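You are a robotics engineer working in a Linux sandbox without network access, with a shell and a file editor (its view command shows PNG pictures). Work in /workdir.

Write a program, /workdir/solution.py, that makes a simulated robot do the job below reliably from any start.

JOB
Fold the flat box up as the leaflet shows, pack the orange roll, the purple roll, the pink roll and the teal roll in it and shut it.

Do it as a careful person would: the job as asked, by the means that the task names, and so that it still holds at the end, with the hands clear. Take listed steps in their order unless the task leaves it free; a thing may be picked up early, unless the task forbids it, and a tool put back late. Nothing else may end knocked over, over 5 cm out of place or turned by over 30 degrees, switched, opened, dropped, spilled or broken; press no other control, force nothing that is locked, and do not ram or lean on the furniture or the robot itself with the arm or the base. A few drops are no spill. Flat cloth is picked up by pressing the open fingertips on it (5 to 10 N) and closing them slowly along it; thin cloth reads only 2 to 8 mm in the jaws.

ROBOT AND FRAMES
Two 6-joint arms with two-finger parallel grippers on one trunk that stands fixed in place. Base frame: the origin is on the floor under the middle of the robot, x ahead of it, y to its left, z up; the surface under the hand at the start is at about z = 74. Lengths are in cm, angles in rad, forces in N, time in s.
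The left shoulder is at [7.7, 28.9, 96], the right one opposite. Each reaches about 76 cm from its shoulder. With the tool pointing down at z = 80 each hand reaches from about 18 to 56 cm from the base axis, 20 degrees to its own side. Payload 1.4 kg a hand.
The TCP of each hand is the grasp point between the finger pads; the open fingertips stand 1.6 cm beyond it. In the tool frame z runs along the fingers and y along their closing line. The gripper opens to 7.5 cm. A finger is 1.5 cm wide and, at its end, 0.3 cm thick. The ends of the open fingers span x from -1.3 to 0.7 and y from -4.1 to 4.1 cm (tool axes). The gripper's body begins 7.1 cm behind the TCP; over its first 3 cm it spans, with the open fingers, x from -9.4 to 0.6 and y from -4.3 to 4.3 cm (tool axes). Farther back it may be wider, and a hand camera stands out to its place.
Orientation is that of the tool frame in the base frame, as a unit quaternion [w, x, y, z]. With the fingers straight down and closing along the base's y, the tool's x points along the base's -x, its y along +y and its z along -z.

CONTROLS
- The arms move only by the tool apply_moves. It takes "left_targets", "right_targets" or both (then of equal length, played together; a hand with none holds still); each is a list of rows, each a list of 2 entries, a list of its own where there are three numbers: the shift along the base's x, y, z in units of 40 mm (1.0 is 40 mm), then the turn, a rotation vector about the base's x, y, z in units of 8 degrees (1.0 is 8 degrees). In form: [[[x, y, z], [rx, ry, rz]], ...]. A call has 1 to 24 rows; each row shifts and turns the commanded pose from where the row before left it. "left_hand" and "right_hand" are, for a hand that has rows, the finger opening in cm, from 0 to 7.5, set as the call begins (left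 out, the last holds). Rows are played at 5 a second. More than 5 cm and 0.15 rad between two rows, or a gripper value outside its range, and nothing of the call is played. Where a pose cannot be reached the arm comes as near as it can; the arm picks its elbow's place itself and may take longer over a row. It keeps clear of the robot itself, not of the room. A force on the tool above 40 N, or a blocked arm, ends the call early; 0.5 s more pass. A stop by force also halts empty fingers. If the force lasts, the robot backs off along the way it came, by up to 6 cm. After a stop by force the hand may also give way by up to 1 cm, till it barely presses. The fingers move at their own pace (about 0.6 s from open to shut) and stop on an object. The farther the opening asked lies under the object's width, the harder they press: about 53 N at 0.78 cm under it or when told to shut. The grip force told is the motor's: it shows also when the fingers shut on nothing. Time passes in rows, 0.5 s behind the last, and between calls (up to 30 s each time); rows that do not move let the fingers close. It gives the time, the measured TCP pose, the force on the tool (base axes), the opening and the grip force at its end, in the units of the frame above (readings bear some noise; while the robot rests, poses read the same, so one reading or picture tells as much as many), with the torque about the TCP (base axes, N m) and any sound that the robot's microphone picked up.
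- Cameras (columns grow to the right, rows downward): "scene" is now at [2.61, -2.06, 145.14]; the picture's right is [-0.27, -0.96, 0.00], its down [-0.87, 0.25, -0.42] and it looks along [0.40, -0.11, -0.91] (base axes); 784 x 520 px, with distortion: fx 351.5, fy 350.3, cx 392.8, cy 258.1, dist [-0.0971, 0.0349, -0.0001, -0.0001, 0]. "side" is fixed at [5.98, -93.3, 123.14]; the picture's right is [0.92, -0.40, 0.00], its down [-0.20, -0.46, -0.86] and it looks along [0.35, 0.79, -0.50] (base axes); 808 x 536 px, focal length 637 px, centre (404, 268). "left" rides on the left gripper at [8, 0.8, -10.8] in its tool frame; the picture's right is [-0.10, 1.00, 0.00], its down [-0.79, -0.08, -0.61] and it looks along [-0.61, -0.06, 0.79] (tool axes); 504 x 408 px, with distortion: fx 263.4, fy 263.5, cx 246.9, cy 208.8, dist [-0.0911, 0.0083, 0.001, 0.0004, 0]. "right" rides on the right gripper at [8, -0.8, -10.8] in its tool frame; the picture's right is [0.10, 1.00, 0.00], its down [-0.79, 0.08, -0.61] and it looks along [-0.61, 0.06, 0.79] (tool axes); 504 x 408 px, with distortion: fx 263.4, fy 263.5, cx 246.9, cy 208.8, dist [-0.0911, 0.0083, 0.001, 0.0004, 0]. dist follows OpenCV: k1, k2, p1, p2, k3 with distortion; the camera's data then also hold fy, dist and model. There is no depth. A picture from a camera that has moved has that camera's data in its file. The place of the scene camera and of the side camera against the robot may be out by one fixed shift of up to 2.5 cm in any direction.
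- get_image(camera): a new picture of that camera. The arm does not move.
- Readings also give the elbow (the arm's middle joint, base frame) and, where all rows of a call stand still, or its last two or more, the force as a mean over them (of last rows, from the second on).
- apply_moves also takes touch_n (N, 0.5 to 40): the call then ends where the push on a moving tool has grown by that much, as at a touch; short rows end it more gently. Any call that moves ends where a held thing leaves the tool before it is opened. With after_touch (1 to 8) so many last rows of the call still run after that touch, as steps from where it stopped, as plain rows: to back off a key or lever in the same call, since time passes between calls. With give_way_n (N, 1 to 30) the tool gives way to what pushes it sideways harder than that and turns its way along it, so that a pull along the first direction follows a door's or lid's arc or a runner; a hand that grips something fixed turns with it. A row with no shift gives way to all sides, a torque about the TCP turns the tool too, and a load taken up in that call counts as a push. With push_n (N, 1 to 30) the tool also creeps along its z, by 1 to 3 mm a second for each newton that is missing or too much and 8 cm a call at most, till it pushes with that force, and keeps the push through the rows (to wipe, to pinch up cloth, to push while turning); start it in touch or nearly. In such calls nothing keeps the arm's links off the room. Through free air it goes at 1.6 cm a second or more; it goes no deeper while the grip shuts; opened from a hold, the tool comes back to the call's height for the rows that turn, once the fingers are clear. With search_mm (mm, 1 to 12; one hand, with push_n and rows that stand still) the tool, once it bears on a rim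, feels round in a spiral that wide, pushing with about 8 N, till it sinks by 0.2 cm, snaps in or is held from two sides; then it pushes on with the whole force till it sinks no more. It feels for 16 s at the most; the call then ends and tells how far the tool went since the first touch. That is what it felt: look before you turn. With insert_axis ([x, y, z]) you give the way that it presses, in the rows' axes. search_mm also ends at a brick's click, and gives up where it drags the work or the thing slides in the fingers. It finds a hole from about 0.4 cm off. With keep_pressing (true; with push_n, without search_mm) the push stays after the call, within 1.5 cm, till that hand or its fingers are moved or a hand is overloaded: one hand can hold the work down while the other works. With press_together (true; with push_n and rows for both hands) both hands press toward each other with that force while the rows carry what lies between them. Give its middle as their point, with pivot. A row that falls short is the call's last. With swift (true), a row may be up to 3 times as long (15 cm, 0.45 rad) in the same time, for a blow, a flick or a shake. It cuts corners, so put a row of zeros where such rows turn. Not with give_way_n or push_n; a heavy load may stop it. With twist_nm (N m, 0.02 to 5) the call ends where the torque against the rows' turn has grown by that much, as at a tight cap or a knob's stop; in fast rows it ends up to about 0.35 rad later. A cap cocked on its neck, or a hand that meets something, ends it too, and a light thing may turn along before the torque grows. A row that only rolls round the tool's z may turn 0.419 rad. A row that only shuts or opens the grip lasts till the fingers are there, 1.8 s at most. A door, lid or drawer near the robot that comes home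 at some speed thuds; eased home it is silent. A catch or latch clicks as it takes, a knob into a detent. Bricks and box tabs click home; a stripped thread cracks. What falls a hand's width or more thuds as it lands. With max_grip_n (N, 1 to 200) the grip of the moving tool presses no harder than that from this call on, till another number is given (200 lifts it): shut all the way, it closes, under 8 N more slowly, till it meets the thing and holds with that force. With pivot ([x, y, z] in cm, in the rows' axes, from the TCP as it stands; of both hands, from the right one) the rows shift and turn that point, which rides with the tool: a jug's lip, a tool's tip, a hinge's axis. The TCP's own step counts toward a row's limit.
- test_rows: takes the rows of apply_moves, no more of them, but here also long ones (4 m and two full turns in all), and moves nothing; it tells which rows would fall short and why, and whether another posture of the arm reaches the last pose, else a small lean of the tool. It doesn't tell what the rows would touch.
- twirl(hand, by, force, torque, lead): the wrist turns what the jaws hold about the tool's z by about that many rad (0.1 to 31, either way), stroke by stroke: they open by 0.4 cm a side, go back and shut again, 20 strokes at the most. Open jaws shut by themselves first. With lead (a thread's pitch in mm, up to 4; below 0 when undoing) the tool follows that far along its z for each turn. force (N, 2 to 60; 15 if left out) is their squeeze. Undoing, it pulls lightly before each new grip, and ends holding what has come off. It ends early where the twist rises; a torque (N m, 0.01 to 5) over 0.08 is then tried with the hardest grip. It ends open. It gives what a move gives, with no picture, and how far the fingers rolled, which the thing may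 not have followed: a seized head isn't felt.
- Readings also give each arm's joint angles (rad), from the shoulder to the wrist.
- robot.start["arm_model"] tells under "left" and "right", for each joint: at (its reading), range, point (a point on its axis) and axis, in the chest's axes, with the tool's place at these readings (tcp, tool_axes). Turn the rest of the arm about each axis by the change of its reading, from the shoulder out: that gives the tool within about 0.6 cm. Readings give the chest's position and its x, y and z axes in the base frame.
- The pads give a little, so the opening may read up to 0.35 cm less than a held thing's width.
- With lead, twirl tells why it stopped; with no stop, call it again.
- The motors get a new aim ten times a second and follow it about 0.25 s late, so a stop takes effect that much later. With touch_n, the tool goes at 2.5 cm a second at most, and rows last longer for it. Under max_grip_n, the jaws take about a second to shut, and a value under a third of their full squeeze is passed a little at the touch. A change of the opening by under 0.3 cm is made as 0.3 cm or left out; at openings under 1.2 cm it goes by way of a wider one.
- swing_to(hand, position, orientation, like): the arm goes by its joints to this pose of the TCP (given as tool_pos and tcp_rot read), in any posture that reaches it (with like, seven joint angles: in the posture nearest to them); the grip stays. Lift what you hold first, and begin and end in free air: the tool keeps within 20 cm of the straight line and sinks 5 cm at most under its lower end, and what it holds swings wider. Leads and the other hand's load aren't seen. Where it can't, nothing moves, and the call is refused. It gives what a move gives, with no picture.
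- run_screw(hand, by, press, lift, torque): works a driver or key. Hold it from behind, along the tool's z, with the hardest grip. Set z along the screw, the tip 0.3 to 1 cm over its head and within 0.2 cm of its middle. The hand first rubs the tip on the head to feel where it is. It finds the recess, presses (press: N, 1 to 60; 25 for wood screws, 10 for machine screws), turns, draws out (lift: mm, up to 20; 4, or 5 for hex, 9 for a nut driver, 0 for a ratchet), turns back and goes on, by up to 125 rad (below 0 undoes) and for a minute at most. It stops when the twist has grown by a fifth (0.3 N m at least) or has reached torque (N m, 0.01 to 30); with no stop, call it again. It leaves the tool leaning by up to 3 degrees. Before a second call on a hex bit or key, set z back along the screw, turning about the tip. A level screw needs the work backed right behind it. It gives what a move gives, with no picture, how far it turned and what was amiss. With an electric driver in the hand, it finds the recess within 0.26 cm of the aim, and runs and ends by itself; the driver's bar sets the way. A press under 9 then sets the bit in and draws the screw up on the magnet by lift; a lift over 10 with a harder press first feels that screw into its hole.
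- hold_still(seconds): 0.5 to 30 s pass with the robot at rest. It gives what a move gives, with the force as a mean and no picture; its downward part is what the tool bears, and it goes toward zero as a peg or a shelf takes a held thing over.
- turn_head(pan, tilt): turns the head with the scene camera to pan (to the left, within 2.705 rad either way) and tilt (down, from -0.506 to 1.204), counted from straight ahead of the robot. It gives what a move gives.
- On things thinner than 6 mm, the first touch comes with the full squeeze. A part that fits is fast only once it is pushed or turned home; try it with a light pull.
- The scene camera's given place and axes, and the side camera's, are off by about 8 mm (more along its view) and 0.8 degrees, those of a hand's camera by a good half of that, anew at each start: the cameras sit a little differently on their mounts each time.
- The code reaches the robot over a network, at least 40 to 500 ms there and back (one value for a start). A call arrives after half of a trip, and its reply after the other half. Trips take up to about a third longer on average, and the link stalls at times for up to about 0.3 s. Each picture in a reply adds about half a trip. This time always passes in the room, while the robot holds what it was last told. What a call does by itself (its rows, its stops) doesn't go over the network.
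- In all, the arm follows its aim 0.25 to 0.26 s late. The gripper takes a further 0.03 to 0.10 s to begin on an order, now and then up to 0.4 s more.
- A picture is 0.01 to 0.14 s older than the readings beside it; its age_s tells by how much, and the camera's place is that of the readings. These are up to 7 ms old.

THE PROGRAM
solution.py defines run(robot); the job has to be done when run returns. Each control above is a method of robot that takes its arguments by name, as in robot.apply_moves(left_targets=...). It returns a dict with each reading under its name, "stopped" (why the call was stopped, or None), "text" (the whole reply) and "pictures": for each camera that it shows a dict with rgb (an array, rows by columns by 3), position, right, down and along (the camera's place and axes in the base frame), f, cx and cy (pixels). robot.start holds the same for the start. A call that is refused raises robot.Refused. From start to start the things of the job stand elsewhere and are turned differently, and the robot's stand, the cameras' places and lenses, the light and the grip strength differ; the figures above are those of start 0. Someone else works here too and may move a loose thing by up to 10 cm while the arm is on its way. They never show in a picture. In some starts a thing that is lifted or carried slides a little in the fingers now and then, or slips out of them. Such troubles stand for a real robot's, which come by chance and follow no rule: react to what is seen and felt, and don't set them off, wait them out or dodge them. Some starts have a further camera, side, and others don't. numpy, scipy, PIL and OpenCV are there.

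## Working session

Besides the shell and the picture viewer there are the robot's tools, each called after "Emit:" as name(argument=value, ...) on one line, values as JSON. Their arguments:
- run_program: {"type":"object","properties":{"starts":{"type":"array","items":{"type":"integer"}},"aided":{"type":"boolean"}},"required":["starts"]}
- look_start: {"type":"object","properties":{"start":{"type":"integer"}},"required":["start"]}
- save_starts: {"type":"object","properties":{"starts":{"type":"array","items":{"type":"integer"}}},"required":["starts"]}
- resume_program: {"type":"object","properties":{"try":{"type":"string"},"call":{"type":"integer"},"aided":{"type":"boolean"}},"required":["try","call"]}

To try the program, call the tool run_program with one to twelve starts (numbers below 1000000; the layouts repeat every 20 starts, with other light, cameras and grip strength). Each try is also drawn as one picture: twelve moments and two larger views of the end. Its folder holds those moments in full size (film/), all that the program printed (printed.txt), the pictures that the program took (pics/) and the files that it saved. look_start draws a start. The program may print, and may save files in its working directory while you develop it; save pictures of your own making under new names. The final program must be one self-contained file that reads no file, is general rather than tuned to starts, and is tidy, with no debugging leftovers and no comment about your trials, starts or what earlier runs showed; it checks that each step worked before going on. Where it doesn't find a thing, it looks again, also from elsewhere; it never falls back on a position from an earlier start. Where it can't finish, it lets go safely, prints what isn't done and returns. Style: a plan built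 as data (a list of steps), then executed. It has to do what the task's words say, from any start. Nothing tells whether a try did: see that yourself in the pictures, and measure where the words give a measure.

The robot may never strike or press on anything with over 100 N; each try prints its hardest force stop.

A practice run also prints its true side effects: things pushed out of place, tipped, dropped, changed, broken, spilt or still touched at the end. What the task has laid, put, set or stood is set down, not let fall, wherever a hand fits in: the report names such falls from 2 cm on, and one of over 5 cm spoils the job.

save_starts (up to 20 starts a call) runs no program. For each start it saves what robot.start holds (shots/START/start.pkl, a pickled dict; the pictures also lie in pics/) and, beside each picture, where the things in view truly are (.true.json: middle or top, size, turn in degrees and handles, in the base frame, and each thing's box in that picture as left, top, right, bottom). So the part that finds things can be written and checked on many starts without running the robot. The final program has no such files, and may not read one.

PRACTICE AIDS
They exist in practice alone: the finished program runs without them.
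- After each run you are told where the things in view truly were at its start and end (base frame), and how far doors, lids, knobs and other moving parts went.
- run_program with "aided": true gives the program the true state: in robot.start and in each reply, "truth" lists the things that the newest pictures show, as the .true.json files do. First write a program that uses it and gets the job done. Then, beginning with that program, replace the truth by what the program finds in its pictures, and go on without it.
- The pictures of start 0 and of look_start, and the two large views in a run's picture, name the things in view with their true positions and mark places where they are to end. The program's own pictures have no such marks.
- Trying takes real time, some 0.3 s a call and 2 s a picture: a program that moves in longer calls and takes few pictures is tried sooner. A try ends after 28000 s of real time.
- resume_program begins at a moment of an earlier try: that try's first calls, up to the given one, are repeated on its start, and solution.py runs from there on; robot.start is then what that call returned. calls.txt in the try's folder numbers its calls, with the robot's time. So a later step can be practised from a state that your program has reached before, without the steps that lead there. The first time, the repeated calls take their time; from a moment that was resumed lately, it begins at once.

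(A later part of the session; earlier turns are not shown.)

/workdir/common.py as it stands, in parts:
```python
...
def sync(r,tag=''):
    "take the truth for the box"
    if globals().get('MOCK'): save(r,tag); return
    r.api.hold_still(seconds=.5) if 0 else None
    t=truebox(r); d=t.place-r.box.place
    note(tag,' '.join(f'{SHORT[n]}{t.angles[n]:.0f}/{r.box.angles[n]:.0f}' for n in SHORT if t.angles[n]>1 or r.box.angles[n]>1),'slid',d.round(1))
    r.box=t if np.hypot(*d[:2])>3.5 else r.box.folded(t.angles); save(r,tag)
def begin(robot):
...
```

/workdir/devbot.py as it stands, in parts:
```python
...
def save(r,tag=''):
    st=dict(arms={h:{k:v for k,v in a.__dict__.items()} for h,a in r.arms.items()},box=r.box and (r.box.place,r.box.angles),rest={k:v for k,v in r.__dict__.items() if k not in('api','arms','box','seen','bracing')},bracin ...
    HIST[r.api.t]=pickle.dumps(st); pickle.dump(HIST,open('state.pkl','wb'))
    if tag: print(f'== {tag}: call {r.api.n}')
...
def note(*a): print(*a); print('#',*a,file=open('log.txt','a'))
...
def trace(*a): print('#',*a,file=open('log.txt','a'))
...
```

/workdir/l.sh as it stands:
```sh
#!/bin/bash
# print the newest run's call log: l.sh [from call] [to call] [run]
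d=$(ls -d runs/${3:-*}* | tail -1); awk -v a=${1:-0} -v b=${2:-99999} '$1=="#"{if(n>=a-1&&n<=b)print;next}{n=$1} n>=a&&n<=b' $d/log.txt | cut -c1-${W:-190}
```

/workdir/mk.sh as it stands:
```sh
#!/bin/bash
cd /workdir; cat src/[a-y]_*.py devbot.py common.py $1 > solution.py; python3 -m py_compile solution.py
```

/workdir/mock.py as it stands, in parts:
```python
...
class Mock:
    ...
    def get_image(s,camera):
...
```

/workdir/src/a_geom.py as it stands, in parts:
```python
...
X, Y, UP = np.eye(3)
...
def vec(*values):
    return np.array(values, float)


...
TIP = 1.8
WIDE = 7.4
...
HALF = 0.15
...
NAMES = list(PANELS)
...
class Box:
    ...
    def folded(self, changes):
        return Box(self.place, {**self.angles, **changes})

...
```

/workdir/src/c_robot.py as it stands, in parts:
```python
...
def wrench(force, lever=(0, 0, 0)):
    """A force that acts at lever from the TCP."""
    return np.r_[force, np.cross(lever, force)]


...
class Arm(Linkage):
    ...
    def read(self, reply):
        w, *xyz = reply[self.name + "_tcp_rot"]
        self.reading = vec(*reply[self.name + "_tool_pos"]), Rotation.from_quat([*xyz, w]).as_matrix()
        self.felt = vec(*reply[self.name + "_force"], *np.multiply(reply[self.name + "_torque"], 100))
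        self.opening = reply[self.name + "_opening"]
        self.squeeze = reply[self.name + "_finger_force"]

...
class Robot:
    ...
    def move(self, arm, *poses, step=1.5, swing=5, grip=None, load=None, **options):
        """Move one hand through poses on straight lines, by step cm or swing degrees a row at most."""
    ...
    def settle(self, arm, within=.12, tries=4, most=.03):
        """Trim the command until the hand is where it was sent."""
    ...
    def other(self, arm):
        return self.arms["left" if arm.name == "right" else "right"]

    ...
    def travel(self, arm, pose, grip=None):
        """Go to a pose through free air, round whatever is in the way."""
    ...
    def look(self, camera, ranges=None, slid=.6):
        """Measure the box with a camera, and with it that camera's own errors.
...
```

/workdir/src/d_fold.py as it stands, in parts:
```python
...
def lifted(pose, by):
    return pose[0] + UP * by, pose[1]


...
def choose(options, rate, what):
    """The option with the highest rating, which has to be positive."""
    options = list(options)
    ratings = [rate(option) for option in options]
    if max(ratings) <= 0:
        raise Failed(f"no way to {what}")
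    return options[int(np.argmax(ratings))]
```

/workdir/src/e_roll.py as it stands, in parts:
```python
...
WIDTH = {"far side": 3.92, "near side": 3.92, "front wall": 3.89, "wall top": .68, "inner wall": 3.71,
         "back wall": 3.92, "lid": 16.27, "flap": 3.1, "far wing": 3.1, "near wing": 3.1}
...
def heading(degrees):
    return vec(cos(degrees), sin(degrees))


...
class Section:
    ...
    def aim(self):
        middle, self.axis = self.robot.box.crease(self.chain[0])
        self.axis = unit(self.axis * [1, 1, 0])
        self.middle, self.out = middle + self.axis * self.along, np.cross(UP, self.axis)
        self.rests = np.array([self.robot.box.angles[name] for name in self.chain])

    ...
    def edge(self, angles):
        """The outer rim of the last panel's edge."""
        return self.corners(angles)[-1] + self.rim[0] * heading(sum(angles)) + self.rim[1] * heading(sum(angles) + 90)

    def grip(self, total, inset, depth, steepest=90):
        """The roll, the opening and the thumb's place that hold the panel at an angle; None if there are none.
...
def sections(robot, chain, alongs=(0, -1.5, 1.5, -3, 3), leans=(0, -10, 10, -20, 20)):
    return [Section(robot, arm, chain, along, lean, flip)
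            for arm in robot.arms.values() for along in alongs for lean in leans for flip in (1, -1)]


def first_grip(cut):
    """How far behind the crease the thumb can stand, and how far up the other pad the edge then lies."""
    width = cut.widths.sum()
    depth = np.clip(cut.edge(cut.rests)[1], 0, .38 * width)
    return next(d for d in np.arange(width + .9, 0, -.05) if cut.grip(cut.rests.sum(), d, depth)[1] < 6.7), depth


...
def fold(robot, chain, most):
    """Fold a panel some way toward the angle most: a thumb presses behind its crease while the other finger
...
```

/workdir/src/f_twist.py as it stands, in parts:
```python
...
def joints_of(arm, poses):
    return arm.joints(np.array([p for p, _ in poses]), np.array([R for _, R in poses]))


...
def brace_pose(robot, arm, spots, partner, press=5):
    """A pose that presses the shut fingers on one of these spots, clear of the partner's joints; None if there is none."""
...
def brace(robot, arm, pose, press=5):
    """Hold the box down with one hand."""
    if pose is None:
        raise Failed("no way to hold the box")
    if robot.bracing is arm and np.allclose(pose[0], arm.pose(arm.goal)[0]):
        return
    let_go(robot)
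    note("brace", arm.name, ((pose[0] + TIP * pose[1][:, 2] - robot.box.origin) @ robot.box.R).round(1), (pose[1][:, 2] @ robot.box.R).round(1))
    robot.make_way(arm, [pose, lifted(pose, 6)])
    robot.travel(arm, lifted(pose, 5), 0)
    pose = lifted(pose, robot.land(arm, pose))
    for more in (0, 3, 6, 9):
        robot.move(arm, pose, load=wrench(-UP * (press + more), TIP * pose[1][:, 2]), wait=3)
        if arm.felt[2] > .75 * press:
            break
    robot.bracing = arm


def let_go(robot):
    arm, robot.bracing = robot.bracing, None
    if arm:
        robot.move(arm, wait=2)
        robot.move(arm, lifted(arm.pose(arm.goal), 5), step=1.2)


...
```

View /workdir/runs/062_start18/film.png

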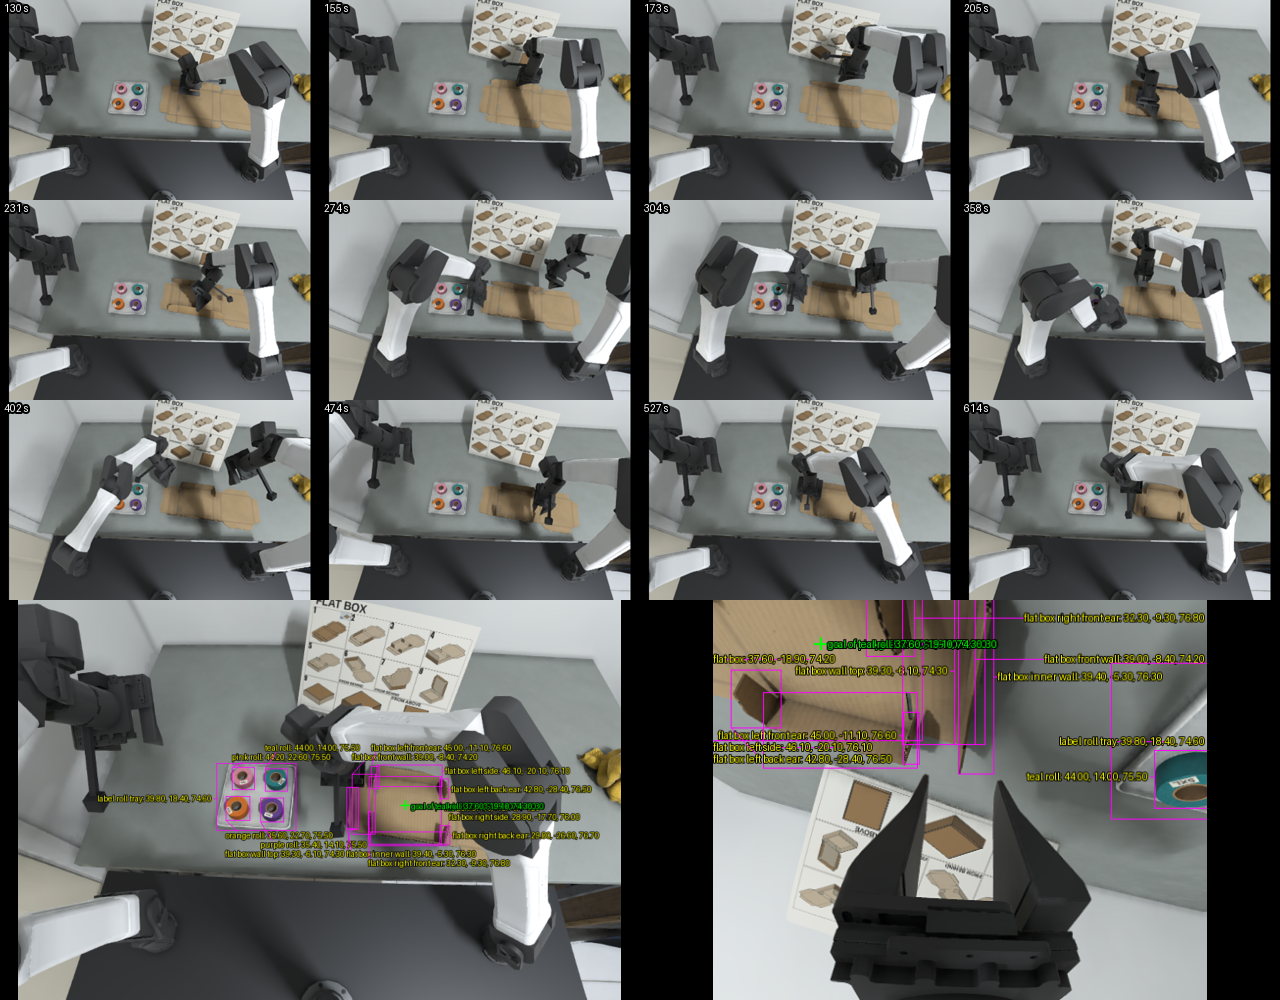

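```bash
cd /workdir && ./l.sh 333 360 062; cat mont.py; cat runs/062_start18/printed.txt | tail -12
```

```text
# pass fs78/77 ns71/70 ffe80/80 nfe78/79 fbe80/80 nbe80/80 wt16/13 iw-1/7 slid [-0.4 -2.1 -2. ]
# curl ['wall top', 'inner wall'] right 0 -30 1 (np.float64(-25.0), np.float64(65.0)) 1.3
333 travel:727 R15 e-0.6,0.2,0.0 r0,1,0 F-3,-6,1 T7,3,2 o5.9g0 | 
335 take_edge:1034 R6 e-0.3,0.4,-0.5 r1,0,0 F3,5,-2 T2,5,-4 o3.2g0 | 
336 settle:649 R2 e0.0,0.3,-0.1 r1,0,0 F1,5,-2 T4,1,-2 o3.2g0 | 
337 settle:649 R2 e-0.1,0.0,0.0 r1,0,-1 F2,5,-2 T9,2,-6 o3.2g0 | 
338 land:653 R5 e-0.1,0.3,0.4 r1,0,0 F1,5,-1 T6,6,-5 o3.2g0 | 
339 land:659 R2 e-0.2,0.1,0.5 r0,0,0 F-1,2,4 T8,4,-4 o3.2g0 | 
340 land:659 R2 e-0.2,0.1,0.7 r0,0,0 F-2,1,5 T19,6,-1 o3.2g0 | 
341 land:659 R2 e-0.3,0.0,0.9 r0,0,0 F-3,0,7 T17,6,2 o3.2g0 | 
342 take_edge:1044 R6 e-0.2,0.2,-1.2 r1,1,-1 F-1,0,4 T-15,-9,7 o1.4g8 | wt15 iw2 B37.6,-19.2,-8.0
343 take_edge:1044 R4 e0.0,0.5,-0.8 r2,0,-1 F3,4,5 T-27,-9,9 o0.6g28 | wt28 iw10
344 take_edge:1044 R4 e0.1,0.3,-0.5 r1,0,-1 F2,3,7 T-28,-6,8 o0.2g59 | wt37 iw24
345 steer:1053 R4 e-0.1,-0.3,-0.4 r0,0,-1 F3,2,7 T-25,-19,-1 o0.2g59 | wt39 iw42 B37.1,-19.4,-8.0
346 steer:1053 R4 e-0.1,-0.5,-0.4 r-1,0,-1 F2,3,6 T-13,-47,-8 o0.2g59 | iw60
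347 steer:1053 R4 e-0.2,-0.8,-0.5 r-2,0,-1 F1,0,8 T-2,-41,4 o0.2g59 d7/0.22/0.13 | wt34 iw82
348 steer:1053 R4 e-0.3,-0.9,-0.7 r-2,-1,-1 F0,-1,10 T11,-36,11 o0.2g59 d7/0.25/0.17 | wt25 iw110
349 steer:1053 R6 e-0.1,-0.5,-0.9 r-2,0,-1 F-3,-2,10 T10,-52,-6 o0.2g59 | wt21 iw132 B37.5,-19.0,-8.0
350 steer:1053 R4 e0.1,0.1,0.3 r1,0,-1 F0,-1,-2 T3,2,1 o0.2g59 | fw3 wt25 iw105 bw2 B38.0,-18.5,-9.0
351 steer:1053 R4 e0.0,0.3,0.3 r1,0,0 F1,0,-3 T0,-1,-2 o0.2g59 | wt24 iw88 B38.0,-18.3,-8.0
352 steer:1053 R4 e0.0,0.5,0.2 r2,0,0 F-2,-3,1 T6,1,2 o0.2g59 | fw2 wt20 iw73 B38.0,-18.2,-7.0
353 steer:1053 R5 e-0.3,0.1,0.0 r1,0,0 F-2,-3,0 T3,2,5 o0.2g59 | fw1 wt17 iw58 B37.6,-18.8,-8.0
354 curl:1084 R4 e-0.1,0.1,0.3 r0,0,0 F-2,-3,0 T3,2,2 o3.0g0 | 
355 curl:1085 R5 e0.2,0.1,0.2 r1,0,-1 F0,0,-3 T5,4,4 o4.0g0 | 
# pass fs78/79 ns71/70 ffe80/79 nfe78/80 fbe80/80 nbe80/80 wt17/44 iw58/34 bw1/0 slid [-0.5 -1.4 -2.1]
import cv2,numpy as np,glob,sys
# usage: mont.py glob [cols] [crop x0,y0,x1,y1|-] [scale] [idx list]
fs=sorted(glob.glob(sys.argv[1])); cols=int(sys.argv[2]) if len(sys.argv)>2 else 4
if len(sys.argv)>5: fs=eval('fs'+sys.argv[5]) if sys.argv[5][0]=='[' else [fs[int(i)] for i in sys.argv[5].split(',')]
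ims=[]
for f in fs:
    im=cv2.imread(f)
    if len(sys.argv)>3 and sys.argv[3]!='-':
        x0,y0,x1,y1=map(int,sys.argv[3].split(','));im=im[y0:y1,x0:x1]
    s=float(sys.argv[4]) if len(sys.argv)>4 else 1
    im=cv2.resize(im,None,fx=s,fy=s,interpolation=cv2.INTER_CUBIC if s>=1 else cv2.INTER_AREA)
    cv2.putText(im,f.split('/')[-1][:-4],(3,14),0,.5,(0,255,255),1);ims.append(im)
H=max(i.shape[0] for i in ims);W=max(i.shape[1] for i in ims)
ims=[cv2.copyMakeBorder(i,0,H-i.shape[0],0,W-i.shape[1],0) for i in ims]
ims+=[ims[0]*0]*(-len(ims)%cols)
cv2.imwrite('v/m.png',np.vstack([np.hstack(ims[k:k+cols]) for k in range(0,len(ims),cols)]))
fold ['wall top', 'inner wall'] right -1.5 0 1 38.0 rest 1 inset 2.3 depth 0.0
pass fs78/76 ns71/69 ffe80/80 nfe79/79 fbe80/81 nbe80/80 wt6/1 iw-1/2 slid [-0.3 -1.3 -2.6]
== pass: call 285
fold ['wall top', 'inner wall'] right -1.5 0 1 38.0 rest 5 inset 2.3 depth 0.3
pass fs78/76 ns71/70 ffe80/80 nfe78/79 fbe80/80 nbe80/80 wt10/8 iw-1/4 slid [-0.5 -3.2 -1.5]
== pass: call 309
fold ['wall top', 'inner wall'] right -1.5 0 1 38.0 rest 10 inset 2.3 depth 0.6
pass fs78/77 ns71/70 ffe80/80 nfe78/79 fbe80/80 nbe80/80 wt16/13 iw-1/7 slid [-0.4 -2.1 -2. ]
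== pass: call 332
curl ['wall top', 'inner wall'] right 0 -30 1 (np.float64(-25.0), np.float64(65.0)) 1.3
pass fs78/79 ns71/70 ffe80/79 nfe78/80 fbe80/80 nbe80/80 wt17/44 iw58/34 bw1/0 slid [-0.5 -1.4 -2.1]
== pass: call 355
```

```bash
cd /workdir && cat > src/g_front.py <<'EOF'


# ---------------------------------------------------------------- rolling the front wall over the ears

FRONT = ["front wall", "wall top", "inner wall"]

# The outer finger holds the front wall while the inner one comes over it. Each row: the wall's angle, how far up it
# the outer fingertip is, the hand's roll, its opening, and the force (out, up) and the torque that it exerts.
LIFTING = np.array([(80, 3.1, -45, WIDE, -6, 0, 20)])
ROLLING = np.array([(80, 3.1, -50, 6.4, -6, 0, 20), (80, 3.1, -50, 5.5, -6, 0, 20), (80, 3.1, -50, 4.7, -6, 0, 20),
                    (80, 3.1, -50, 4.0, -6, 0, 20), (80, 3.1, -48, 3.4, -5.5, -1, 20), (80, 3.1, -32, 3.1, -4.5, -3, 20),
                    (80, 3.1, -16, 3.0, -3.5, -5, 20), (80, 3.0, 0, 3.0, -3, -7, 20), (80, 2.4, 0, 3.0, -2.5, -7, 20),
                    (82, 1.9, 0, 2.6, -2, -8, 20), (85, 1.5, 0, 2.0, -1, -8, 20), (88, 1.2, 0, 1.4, 0, -8, 20)])


def roll_front(robot):
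    """Raise the front wall with one finger, turn the inner wall down with the other and squeeze the tabs home."""
    rest = robot.box.angles["front wall"]

    def pose(cut, angle, height, roll, opening, *_, back=0):
        tip = height * heading(angle) + HALF * heading(angle - 90)
        corner = (WIDTH["front wall"] + .2) * heading(angle) + HALF * heading(angle - 90)
        tip = tip + heading(roll) * max(0, (corner - tip) @ heading(roll))
        return cut.pose(tip, roll, opening / 2, back)

    def load(cut, stage):
        return cut.load(pose(cut, *stage), (0, 0), stage[4:6], stage[6])

    start = np.r_[rest - 8, LIFTING[0, 1:4], 0, 0, 0]
    stages = np.vstack([np.linspace(np.r_[rest, start[1:]], LIFTING[0], 4)[1:], ROLLING])
    stages[:3, 4:] = [(*(5.5 * heading(angle + 90) * (1, .5)), 20) for angle in stages[:3, 0]]

    def poses(cut):
        return [pose(cut, *start, back=6), pose(cut, *start)] + [pose(cut, *stage) for stage in stages]

    def rate(cut):
        room = cut.room(poses(cut), 5, 8, NAMES).min()
        return room if room < 0 else min(room, 1) + 3 * (cut.arm.name == "left") + 2 - abs(cut.lean) / 20 - abs(cut.along) / 5

    cut = choose(sections(robot, FRONT, leans=range(-30, 31, 10)), rate, "roll the front wall")
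    arm, holder = cut.arm, robot.other(cut.arm)
    note("roll", arm.name, cut.along, cut.lean, cut.flip)
    holds = (brace_pose(robot, holder, [(x, y) for x in (0, -3, 3)], joints_of(arm, poses(cut)[::3] + poses(cut)[-1:]), 20) for y in (0, -2, -4, -6))
    brace(robot, holder, next((hold for hold in holds if hold is not None), None), 20)
    robot.travel(arm, poses(cut)[0], WIDE)
    robot.look(arm.name)
    cut.aim()
    robot.move(arm, poses(cut)[1], step=1, wait=1)
    robot.settle(arm, .25)
    for stage in stages:
        trace(stage)
        robot.move(arm, pose(cut, *stage), step=.5, swing=4, grip=stage[3], squeeze=200, load=load(cut, stage), wait=2)
        save(robot)
    for squeeze in (10, 25, 200):
        robot.move(arm, pose(cut, 90, 1, 0, 1), grip=0, squeeze=squeeze, load=load(cut, vec(90, 1, 0, 1, 0, -10, 20)), wait=5)
    robot.api.get_image(camera=arm.name)
    robot.move(arm, wait=3)
    robot.move(arm, grip=3, wait=3)
    robot.move(arm, lifted(pose(cut, 90, 1, 0, 1), 8), step=1.2)
    robot.box = robot.box.folded(dict.fromkeys(FRONT + ["far side", "near side", "far front ear", "near front ear"], 90))
EOF
python3 - <<'EOF'
import re
s=open('/workdir/src/f_twist.py').read()
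s=s.replace('''    for more in (0, 3, 6, 9):
        robot.move(arm, pose, load=wrench(-UP * (press + more), TIP * pose[1][:, 2]), wait=3)
        if arm.felt[2] > .75 * press:
            break
''','''    for force in np.r_[np.arange(7, press - 2, 7), press + vec(0, 3, 6, 9)]:
        robot.move(arm, pose, load=wrench(-UP * force, TIP * pose[1][:, 2]), wait=2)
        if arm.felt[2] > .75 * press and force >= press:
            break
''')
open('/workdir/src/f_twist.py','w').write(s)
EOF
cat > e29.py <<'EOF'
RESUME="062"
def run(robot):
    r,R,L=begin(robot)
    try:
        for i in range(3):
            fold(r,['front wall'],85); sync(r,'fw')
            if r.box.angles['front wall']>24: break
        else: return
        roll_front(r); let_go(r); sync(r,'rolled')
    except Failed as e: print('FAILED',e)
EOF
./mk.sh e29.py && time python3 mock.py 18 355 | tail; grep -A30 '^# fold' /tmp/mock/log.txt | grep '# total' | tail -12
```

```text
fold ['front wall'] right 0 0 1 38.0 rest 1 inset 2.2 depth 0.5
== fw: call 376
roll left 0 -10 1
brace right [-3.  -2.   0.3] [-0.   0.4 -0.9]
== rolled: call 415
# total 30 roll 15 opening 6.46 wider 0.00 inset 2.29
# total 40 roll 21 opening 6.28 wider 0.00 inset 2.29
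# total 50 roll 27 opening 6.07 wider 0.00 inset 2.29
# total 60 roll 33 opening 5.81 wider 0.00 inset 2.29
# total 67 roll 37 opening 5.60 wider 0.00 inset 2.29
# total 1 roll -3 opening 6.66 wider 0.00 inset 2.19
# total 11 roll 5 opening 6.59 wider 0.00 inset 2.19
# total 21 roll 12 opening 6.46 wider 0.00 inset 2.19
# total 31 roll 18 opening 6.29 wider 0.00 inset 2.19
# total 41 roll 25 opening 6.06 wider 0.00 inset 2.19
# total 51 roll 31 opening 5.79 wider 0.00 inset 2.19
# total 58 roll 36 opening 5.58 wider 0.00 inset 2.19
real	0m5.866s
user	0m7.327s
sys	0m0.505s
```

Emit:
resume_program(try="062_start18", call=355, aided=true)

```text
start 18: the program ran to its end; ended at 694 s after 56 calls; force stops 0; side effects: none; picture: runs/063_start18/film.png
truly, at the start (base frame, cm): flat box middle [39.5, -10.4, 74.1], turned 173.0 degrees; orange roll middle [35.6, 22.7, 75.5], turned -141.0 degrees; flat box inside top [39.4, -10.5, 74.3], turned 173.0 degrees; purple roll middle [35.4, 14.1, 75.5], turned -106.0 degrees; pink roll middle [44.2, 22.6, 75.5], turned -71.0 degrees; teal roll middle [44.0, 14.0, 75.5], turned -36.0 degrees; flat box right side middle [29.4, -9.2, 74.1], turned to 0.0 degrees (shut 90.0, open 0.0); flat box right front ear middle [30.7, 1.5, 74.1], turned to 0.0 degrees (shut 90.0, open 0.0); label roll tray middle [39.8, 18.4, 74.6], turned -91.0 degrees; flat box right back ear middle [28.2, -19.7, 74.1], turned to 0.0 degrees (shut 90.0, open 0.0); flat box front wall middle [40.7, 0.2, 74.1], turned to -0.0 degrees (shut 90.0, open 0.0); flat box wall top middle [40.9, 2.5, 74.1], turned to 0.0 degrees (shut 90.0, open 0.0); flat box back wall middle [38.2, -20.9, 74.1], turned to -0.0 degrees (shut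 90.0, open 0.0); flat box inner wall middle [41.2, 4.7, 74.1], turned to 0.0 degrees (shut 90.0, open 0.0); flat box right lid wing middle [27.9, -30.2, 74.1], turned to 0.0 degrees (shut 90.0, open 0.0); flat box left side middle [49.5, -11.5, 74.1], turned to 0.0 degrees (shut 90.0, open 0.0)
truly, at the end (base frame, cm): flat box middle [37.2, -23.3, 74.2], turned 170.0 degrees; orange roll middle [35.6, 22.7, 75.5], turned -141.0 degrees; flat box inside top [37.1, -23.5, 74.3], turned 170.0 degrees; purple roll middle [35.4, 14.1, 75.5], turned -106.0 degrees; pink roll middle [44.2, 22.6, 75.5], turned -71.0 degrees; teal roll middle [44.0, 14.0, 75.5], turned -36.0 degrees; flat box inner wall middle [39.7, -8.5, 75.1], turned to 17.1 degrees (shut 90.0, open 0.0); flat box front wall middle [38.9, -12.8, 74.2], turned to 0.0 degrees (shut 90.0, open 0.0); flat box wall top middle [39.3, -10.6, 74.2], turned to 8.2 degrees (shut 90.0, open 0.0); flat box right front ear middle [32.2, -13.5, 76.8], turned to 78.1 degrees (shut 90.0, open 0.0); flat box left front ear middle [44.8, -15.7, 76.6], turned to 79.6 degrees (shut 90.0, open 0.0); flat box right side middle [28.5, -21.8, 76.0], turned to 71.1 degrees (shut 90.0, open 0.0); flat box left side middle [45.6, -24.7, 76.1], turned to 77.6 degrees (shut 90.0, open 0.0); flat box right back ear middle [29.1, -30.8, 76.7], turned to 79.7 degrees (shut 90.0, open 0.0); flat box left back ear middle [42.0, -33.0, 76.5], turned to 79.6 degrees (shut 90.0, open 0.0); flat box back wall middle [35.4, -33.8, 74.2], turned to -0.0 degrees (shut 90.0, open 0.0)
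truly, parts that move: flat box right side turns from 90 (shut) to 0 (open) degrees: 0 at the start, 0 to 136 on the way, 71.1 at the end; flat box right front ear turns from 90 (shut) to 0 (open) degrees: 0 at the start, -1.6 to 144.8 on the way, 78.1 at the end; flat box right back ear turns from 90 (shut) to 0 (open) degrees: 0 at the start, -1.6 to 149.4 on the way, 79.7 at the end; flat box front wall turns from 90 (shut) to 0 (open) degrees: -0 at the start, -3.8 to 3.4 on the way, 0 at the end; flat box wall top turns from 90 (shut) to 0 (open) degrees: 0 at the start, 0 to 41 on the way, 8.2 at the end; flat box back wall turns from 90 (shut) to 0 (open) degrees: -0 at the start, -1.3 to 1.9 on the way, -0 at the end; flat box inner wall turns from 90 (shut) to 0 (open) degrees: 0 at the start, -4 to 131.7 on the way, 17.1 at the end; flat box right lid wing turns from 90 (shut) to 0 (open) degrees: 0 at the start, 0 to 0.2 on the way, 0.2 at the end
fold ['front wall'] right 0 0 1 38.0 rest 1 inset 2.2 depth 0.5
KEY 357 taken 
fw fs78/77 ns71/71 ffe80/79 nfe78/78 fbe80/80 nbe80/80 wt11/15 iw17/56 bw-0/1 slid [-1.  -4.7 -4. ]
== fw: call 374
fold ['front wall'] right 0 0 1 38.0 rest 0 inset 2.2 depth 0.5
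fw fs78/77 ns71/69 ffe80/79 nfe78/77 fbe80/80 nbe80/80 wt9/11 iw17/17 slid [-0.7 -0.8 -1.6]
== fw: call 392
fold ['front wall'] right 0 0 1 38.0 rest 0 inset 2.2 depth 0.5
fw fs78/77 ns71/71 ffe80/79 nfe78/77 fbe80/80 nbe80/80 wt8/9 iw17/17 slid [-0.7 -1.5 -2.4]
== fw: call 411
```

```bash
cd /workdir && ./l.sh 356 375; python3 mont.py 'runs/063_start18/film/*.png' 3 280,120,560,320 1.5 '[1:7]'; ls runs/063_start18/pics
```

```text
356 travel:727 R10 e-0.2,0.1,-0.1 r0,0,0 F-3,-2,0 T-1,-6,-2 o7.4g0 | fs78 ns71 ffe80 nfe78 fbe80 nbe80 wt17 iw58 B37.6,-18.9,-8.0
358 fold:984 R7 e-0.3,1.3,0.4 r3,1,0 F-1,1,3 T5,3,-3 o7.4g1 | fw-4 wt5 iw26 B37.5,-20.3,-8.0
359 settle:649 R2 e-0.3,0.3,0.0 r1,1,-1 F0,0,4 T14,-2,-3 o7.4g0 | iw18 B37.3,-21.5,-9.0
360 settle:649 R2 e-0.2,-0.1,0.1 r0,0,0 F-4,-2,2 T13,-3,-3 o7.4g0 | iw16 B37.2,-21.9,-10.0
361 settle:649 R2 e-0.1,-0.1,0.0 r0,0,0 F-5,-3,2 T12,4,-6 o7.4g0 | iw15
362 land:653 R3 e0.2,0.0,0.0 r0,0,0 F0,0,4 T7,4,-2 o7.4g1 | iw7
363 land:659 R2 e0.1,0.1,-0.1 r0,0,0 F1,1,2 T10,5,-2 o7.4g1 | iw2
364 land:659 R2 e0.2,0.1,-0.1 r0,0,0 F0,1,3 T11,5,-3 o7.4g0 | iw-0
365 land:659 R2 e0.2,0.1,0.1 r0,0,0 F0,0,4 T13,1,-3 o7.4g0 |  B37.3,-22.2,-10.0
366 land:659 R2 e0.2,0.1,0.2 r0,0,0 F0,0,6 T21,1,-4 o7.4g0 | 
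367 fold:988 R4 e0.5,0.4,0.0 r1,-1,0 F4,3,3 T13,5,1 o6.5g0 |  B37.2,-22.5,-10.0
368 fold:990 R4 e0.6,0.6,0.3 r1,-1,0 F3,2,13 T38,-2,-6 o6.5g0 | 
369 fold:990 R4 e0.4,0.7,0.4 r3,-1,0 F0,-1,22 T52,-12,3 o6.5g0 | fw-2 wt4 iw-3
370 fold:992 R4 e0.7,0.9,0.4 r4,-1,0 F1,1,22 T16,-5,0 o5.8g6 d6/0.13/0.10 | fw-0 iw-4
# total 1 roll -3 opening 6.66 wider -0.65 inset 2.19
371 fold:1004 R2 e0.7,-0.8,0.0 r-1,-2,0 F2,1,23 T-30,-9,2 o2.8g0 | wt6 iw4
# total 11 roll 6 opening 5.94 wider -2.85 inset 1.54
372 fold:1021 R3 e0.5,0.6,0.0 r1,-2,0 F1,3,13 T-47,-5,2 o7.3g0 | wt11 iw17
373 fold:1022 R4 e0.3,0.4,-0.3 r1,-1,0 F1,2,2 T-7,-4,2 o7.3g0 | 
374 fold:1023 R5 e0.0,-0.2,-0.5 r0,0,0 F0,1,-1 T3,1,-5 o7.3g0 | 
# fw fs78/77 ns71/71 ffe80/79 nfe78/78 fbe80/80 nbe80/80 wt11/15 iw17/56 bw-0/1 slid [-1.  -4.7 -4. ]
# fold ['front wall'] right 0 0 1 38.0 rest 0 inset 2.2 depth 0.5
375 travel:727 R5 e-0.2,0.1,-0.2 r0,0,0 F-2,-2,-1 T8,-2,2 o7.3g0 | 
408_right.json
408_right.png
427_right.json
427_right.png
446_right.json
446_right.png
```

View /workdir/v/m.png

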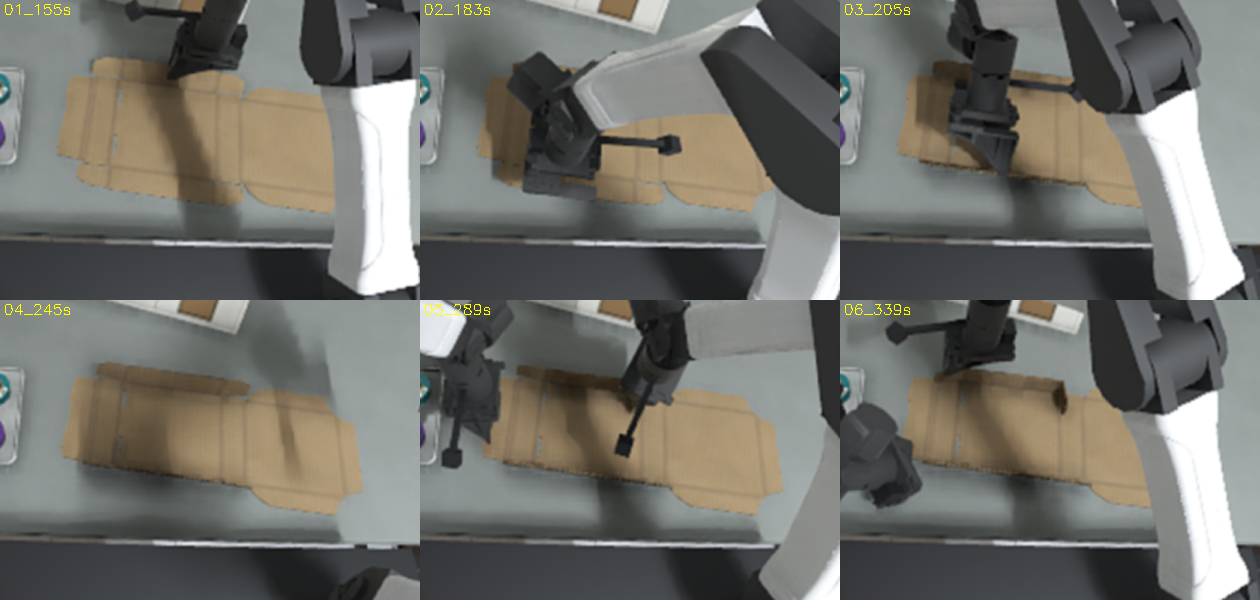

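```bash
cd /workdir && python3 - <<'EOF'
s=open('/workdir/src/e_roll.py').read()
s=s.replace('''    width = cut.widths.sum()
    depth = np.clip(cut.edge(cut.rests)[1], 0, .38 * width)
    return next(d for d in np.arange(width + .9, 0, -.05) if cut.grip(cut.rests.sum(), d, depth)[1] < 6.7), depth
''','''    width, rest, height = cut.widths.sum(), cut.rests.sum(), cut.edge(cut.rests)[1]
    depth = np.clip(height, 0, (.38 if rest < 55 else .6) * width)
    insets = np.arange(3.4 if cut.chain[0] == "wall top" else width + .9, 0, -.05)
    return next(inset for inset in insets if cut.grip(rest, inset, depth)[1] < 6.7), depth
''')
open('/workdir/src/e_roll.py','w').write(s)
EOF
cat > e29.py <<'EOF'
RESUME="062"
def run(robot):
    r,R,L=begin(robot)
    try:
        if r.box.angles['front wall']<24:
            for i in range(2):
                if r.box.angles['wall top']+r.box.angles['inner wall']>83: break
                fold(r,FRONT[1:],182); sync(r,'iw')
            else: return
            for i in range(2):
                fold(r,['front wall'],85); sync(r,'fw')
                if r.box.angles['front wall']>24: break
                if r.box.angles['wall top']+r.box.angles['inner wall']<80: return
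            else: return
        roll_front(r); let_go(r); sync(r,'rolled')
    except Failed as e: print('FAILED',e)
EOF
./mk.sh e29.py && time python3 mock.py 18 355 | tail; grep '^# total' /tmp/mock/log.txt | tail -22
```

```text
fold ['wall top', 'inner wall'] right 0 0 1 38.0 rest 75 inset 3.4 depth 2.6
== iw: call 380
fold ['front wall'] right 0 0 1 38.0 rest 1 inset 2.2 depth 0.5
== fw: call 401
roll left 0 -10 1
brace right [-3.  -2.   0.3] [-0.   0.4 -0.9]
== rolled: call 440
# total 31 roll 18 opening 6.29 wider 0.00 inset 2.19
# total 41 roll 25 opening 6.06 wider 0.00 inset 2.19
# total 51 roll 31 opening 5.79 wider 0.00 inset 2.19
# total 58 roll 36 opening 5.58 wider 0.00 inset 2.19
# total 75 roll 9 opening 5.74 wider 0.00 inset 3.40
# total 85 roll 17 opening 5.39 wider 0.00 inset 3.40
# total 95 roll 23 opening 5.01 wider 0.00 inset 3.40
# total 105 roll 29 opening 4.57 wider 0.00 inset 3.40
# total 115 roll 32 opening 4.01 wider 0.00 inset 3.40
# total 125 roll 34 opening 3.44 wider 0.00 inset 3.40
# total 135 roll 34 opening 3.07 wider 0.00 inset 3.40
# total 145 roll 34 opening 2.70 wider 0.00 inset 3.40
# total 155 roll 32 opening 2.35 wider 0.00 inset 3.40
# total 165 roll 29 opening 2.04 wider 0.00 inset 3.40
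# total 172 roll 25 opening 1.85 wider 0.00 inset 3.40
# total 1 roll -3 opening 6.66 wider 0.00 inset 2.19
# total 11 roll 5 opening 6.58 wider 0.00 inset 2.19
# total 21 roll 12 opening 6.45 wider 0.00 inset 2.19
# total 31 roll 18 opening 6.28 wider 0.00 inset 2.19
# total 41 roll 25 opening 6.05 wider 0.00 inset 2.19
# total 51 roll 31 opening 5.78 wider 0.00 inset 2.19
# total 58 roll 36 opening 5.57 wider 0.00 inset 2.19
real	0m6.680s
user	0m8.740s
sys	0m0.705s
```

Emit:
resume_program(try="062_start18", call=355, aided=true)

```text
start 18: the program ran to its end; ended at 670 s after 40 calls; force stops 1, the hardest at 40 N; side effects: none; picture: runs/064_start18/film.png
truly, at the start (base frame, cm): flat box middle [39.5, -10.4, 74.1], turned 173.0 degrees; orange roll middle [35.6, 22.7, 75.5], turned -141.0 degrees; flat box inside top [39.4, -10.5, 74.3], turned 173.0 degrees; purple roll middle [35.4, 14.1, 75.5], turned -106.0 degrees; pink roll middle [44.2, 22.6, 75.5], turned -71.0 degrees; teal roll middle [44.0, 14.0, 75.5], turned -36.0 degrees; flat box right side middle [29.4, -9.2, 74.1], turned to 0.0 degrees (shut 90.0, open 0.0); flat box right front ear middle [30.7, 1.5, 74.1], turned to 0.0 degrees (shut 90.0, open 0.0); label roll tray middle [39.8, 18.4, 74.6], turned -91.0 degrees; flat box right back ear middle [28.2, -19.7, 74.1], turned to 0.0 degrees (shut 90.0, open 0.0); flat box front wall middle [40.7, 0.2, 74.1], turned to -0.0 degrees (shut 90.0, open 0.0); flat box wall top middle [40.9, 2.5, 74.1], turned to 0.0 degrees (shut 90.0, open 0.0); flat box back wall middle [38.2, -20.9, 74.1], turned to -0.0 degrees (shut 90.0, open 0.0); flat box inner wall middle [41.2, 4.7, 74.1], turned to 0.0 degrees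 (shut 90.0, open 0.0); flat box right lid wing middle [27.9, -30.2, 74.1], turned to 0.0 degrees (shut 90.0, open 0.0); flat box left side middle [49.5, -11.5, 74.1], turned to 0.0 degrees (shut 90.0, open 0.0)
truly, at the end (base frame, cm): flat box middle [37.6, -18.6, 74.2], turned 172.0 degrees; orange roll middle [35.6, 22.7, 75.5], turned -141.0 degrees; flat box inside top [37.6, -18.8, 74.3], turned 172.0 degrees; purple roll middle [35.4, 14.1, 75.5], turned -106.0 degrees; pink roll middle [44.2, 22.6, 75.5], turned -71.0 degrees; teal roll middle [44.0, 14.0, 75.5], turned -36.0 degrees; flat box inner wall middle [39.5, -5.1, 76.2], turned to 62.4 degrees (shut 90.0, open 0.0); flat box wall top middle [39.4, -5.8, 74.2], turned to 13.8 degrees (shut 90.0, open 0.0); flat box front wall middle [39.1, -8.1, 74.2], turned to 0.0 degrees (shut 90.0, open 0.0); flat box right front ear middle [32.4, -9.0, 76.8], turned to 78.6 degrees (shut 90.0, open 0.0); flat box left front ear middle [45.0, -10.8, 76.6], turned to 80.2 degrees (shut 90.0, open 0.0); flat box right side middle [28.9, -17.4, 76.0], turned to 71.1 degrees (shut 90.0, open 0.0); flat box left side middle [46.1, -19.8, 76.1], turned to 77.4 degrees (shut 90.0, open 0.0); flat box right back ear middle [29.8, -26.3, 76.7], turned to 79.7 degrees (shut 90.0, open 0.0); flat box left back ear middle [42.8, -28.1, 76.5], turned to 79.6 degrees (shut 90.0, open 0.0); flat box back wall middle [36.2, -29.1, 74.2], turned to -0.1 degrees (shut 90.0, open 0.0)
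truly, parts that move: flat box right side turns from 90 (shut) to 0 (open) degrees: 0 at the start, 0 to 71.1 on the way, 71.1 at the end; flat box right front ear turns from 90 (shut) to 0 (open) degrees: 0 at the start, 0 to 79 on the way, 78.6 at the end; flat box right back ear turns from 90 (shut) to 0 (open) degrees: 0 at the start, 0 to 79.7 on the way, 79.7 at the end; flat box front wall turns from 90 (shut) to 0 (open) degrees: -0 at the start, -0 to 0.9 on the way, 0 at the end; flat box wall top turns from 90 (shut) to 0 (open) degrees: 0 at the start, 0 to 35.3 on the way, 13.8 at the end; flat box back wall turns from 90 (shut) to 0 (open) degrees: -0 at the start, -0.2 to -0 on the way, -0.1 at the end; flat box inner wall turns from 90 (shut) to 0 (open) degrees: 0 at the start, 0 to 137.1 on the way, 62.4 at the end; flat box right lid wing turns from 90 (shut) to 0 (open) degrees: 0 at the start, 0 to 0 on the way, 0 at the end
fold ['wall top', 'inner wall'] right 0 0 1 38.0 rest 75 inset 3.4 depth 2.6
KEY 357 taken 
iw fs77/78 ns71/71 ffe80/79 nfe79/78 fbe80/80 nbe80/80 wt14/34 iw60/59 bw-0/1 slid [-0.9 -0.8 -1.8]
== iw: call 376
fold ['wall top', 'inner wall'] right 0 0 1 38.0 rest 73 inset 3.4 depth 2.6
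STOP 392 stopped in row 5 (right hand): the force on the tool passed its limit at 40 N (the readings are from after the
iw fs77/77 ns71/71 ffe80/80 nfe79/78 fbe80/80 nbe80/80 wt14/15 iw62/58 slid [-0.5 -1.  -2.1]
== iw: call 395
```

```bash
cd /workdir && ./l.sh 357 396
```

```text
358 fold:985 R7 e-0.2,0.1,-0.1 r0,0,0 F-1,-1,2 T-6,4,3 o7.4g0 | 
359 settle:649 R2 e0.1,0.1,-0.1 r0,0,0 F3,1,0 T-1,-1,3 o7.4g0 | 
360 land:653 R3 e-0.2,0.0,-0.2 r0,0,0 F-1,-2,1 T-2,1,2 o7.4g0 | 
361 land:659 R2 e0.0,0.1,0.0 r0,0,0 F-1,-1,1 T-2,4,-1 o7.4g0 | 
362 land:659 R2 e-0.1,0.1,-0.1 r0,0,0 F0,0,1 T0,1,6 o7.4g0 | 
363 land:659 R2 e-0.1,0.2,0.1 r0,0,0 F1,0,1 T-2,3,3 o7.4g0 | 
364 land:659 R2 e-0.1,0.2,0.0 r0,0,0 F1,1,1 T-6,2,-2 o7.4g0 | 
365 land:659 R2 e-0.1,0.2,0.2 r0,0,0 F0,-1,2 T-8,5,3 o7.4g0 | 
366 land:659 R2 e-0.1,0.2,0.3 r0,0,0 F0,-1,4 T-13,3,2 o7.4g0 | 
367 land:659 R2 e-0.1,0.2,0.6 r0,0,0 F1,-1,8 T-27,0,7 o7.4g0 | 
368 fold:989 R4 e-0.3,0.1,-0.1 r0,0,0 F3,1,-1 T-4,0,4 o5.6g0 | iw61
369 fold:991 R4 e-0.1,0.0,0.0 r0,0,0 F2,1,9 T-24,-2,6 o5.6g0 | 
370 fold:991 R4 e0.0,0.2,0.4 r0,-1,0 F3,1,23 T-58,-9,1 o5.6g0 | 
371 fold:993 R4 e0.0,-0.6,0.1 r-1,-1,0 F2,1,22 T-21,-11,5 o4.1g7 d6/0.14/0.10 | wt21 iw86
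# total 75 roll 9 opening 5.74 wider -1.37 inset 3.40
372 fold:1005 R3 e-0.1,-1.3,0.0 r-2,-1,0 F1,0,22 T-23,-19,-9 o2.8g4 d6/0.15/0.10 | ffe81 wt35 iw128
# total 85 roll 19 opening 4.70 wider -1.61 inset 2.60
373 fold:1005 R5 e-0.2,-1.6,-0.5 r-4,0,-1 F1,-3,27 T11,-19,-3 o0.0g30 d9/0.27/0.19 | wt18 iw99
# total 125 roll 38 opening 2.89 wider -2.64 inset 2.60
374 fold:1022 R4 e-0.3,-0.3,0.0 r-1,1,0 F-1,-2,18 T-51,-17,6 o7.4g0 | wt14 iw60
375 fold:1023 R4 e-0.5,-0.4,-0.3 r-2,2,0 F-1,-4,5 T-21,-6,7 o7.4g0 | 
376 fold:1024 R5 e0.2,0.2,-0.2 r0,-1,0 F0,-1,-2 T2,-5,4 o7.4g0 |  B37.5,-18.6,-8.0
# iw fs77/78 ns71/71 ffe80/79 nfe79/78 fbe80/80 nbe80/80 wt14/34 iw60/59 bw-0/1 slid [-0.9 -0.8 -1.8]
# fold ['wall top', 'inner wall'] right 0 0 1 38.0 rest 73 inset 3.4 depth 2.6
377 travel:727 R6 e-0.2,0.1,0.0 r0,0,0 F-4,-3,0 T5,-5,4 o7.4g0 | 
379 fold:985 R7 e-0.2,0.1,-0.1 r0,0,0 F0,-1,2 T0,5,4 o7.4g0 | 
380 land:653 R3 e-0.3,0.0,-0.1 r0,0,0 F-1,-2,1 T3,5,3 o7.4g0 | 
381 land:659 R2 e-0.2,0.1,-0.1 r0,0,0 F1,0,1 T0,4,7 o7.4g0 | 
382 land:659 R2 e-0.1,0.2,-0.1 r0,0,0 F1,0,2 T1,4,2 o7.4g0 | 
383 land:659 R2 e-0.2,0.1,-0.1 r0,0,0 F1,-1,2 T1,4,1 o7.4g0 | 
384 land:659 R2 e-0.1,0.2,0.0 r0,0,0 F0,0,2 T0,6,5 o7.4g0 | 
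385 land:659 R2 e-0.1,0.2,0.2 r0,0,0 F1,0,3 T-7,2,4 o7.4g0 | 
386 land:659 R2 e-0.1,0.2,0.4 r0,0,0 F2,0,7 T-23,2,7 o7.4g0 | 
387 fold:989 R4 e-0.2,0.1,-0.1 r0,0,0 F3,1,0 T-2,0,4 o5.6g0 | wt15 iw62
388 fold:991 R4 e0.0,0.1,0.0 r0,-1,0 F4,2,8 T-21,-2,6 o5.6g0 | 
389 fold:991 R4 e0.3,0.2,0.4 r0,-1,0 F3,1,22 T-62,-12,4 o5.6g0 | 
390 fold:993 R4 e0.3,-0.3,0.2 r-1,-1,0 F2,2,22 T-9,-10,6 o4.1g7 d6/0.15/0.10 | wt17 iw89
# total 73 roll 8 opening 5.78 wider -1.41 inset 3.40
391 fold:1005 R3 e0.1,-1.2,0.0 r-2,-1,0 F2,0,23 T-18,-12,-4 o2.5g3 d6/0.14/0.10 | wt32 iw137
# total 83 roll 17 opening 4.74 wider -2.01 inset 2.60
392 fold:1005 R5 e-0.5,-1.3,-1.0 r-12,0,-1 F-2,-1,0 T6,1,0 o0.0g34 d10/0.18/0.14 | wt18 iw112 B37.6,-18.3,-8.0
393 fold:1022 R5 e-0.2,-0.6,-0.1 r-2,1,0 F-1,-2,18 T-46,-8,9 o7.4g0 | wt14 iw62 B37.6,-18.6,-8.0
394 fold:1023 R4 e-0.4,-0.6,-0.4 r-3,2,0 F-2,-2,5 T-16,-2,3 o7.4g0 | 
395 fold:1024 R5 e0.2,-0.2,-0.3 r-2,0,0 F0,0,-2 T2,-6,3 o7.4g0 | 
# iw fs77/77 ns71/71 ffe80/80 nfe79/78 fbe80/80 nbe80/80 wt14/15 iw62/58 slid [-0.5 -1.  -2.1]
```

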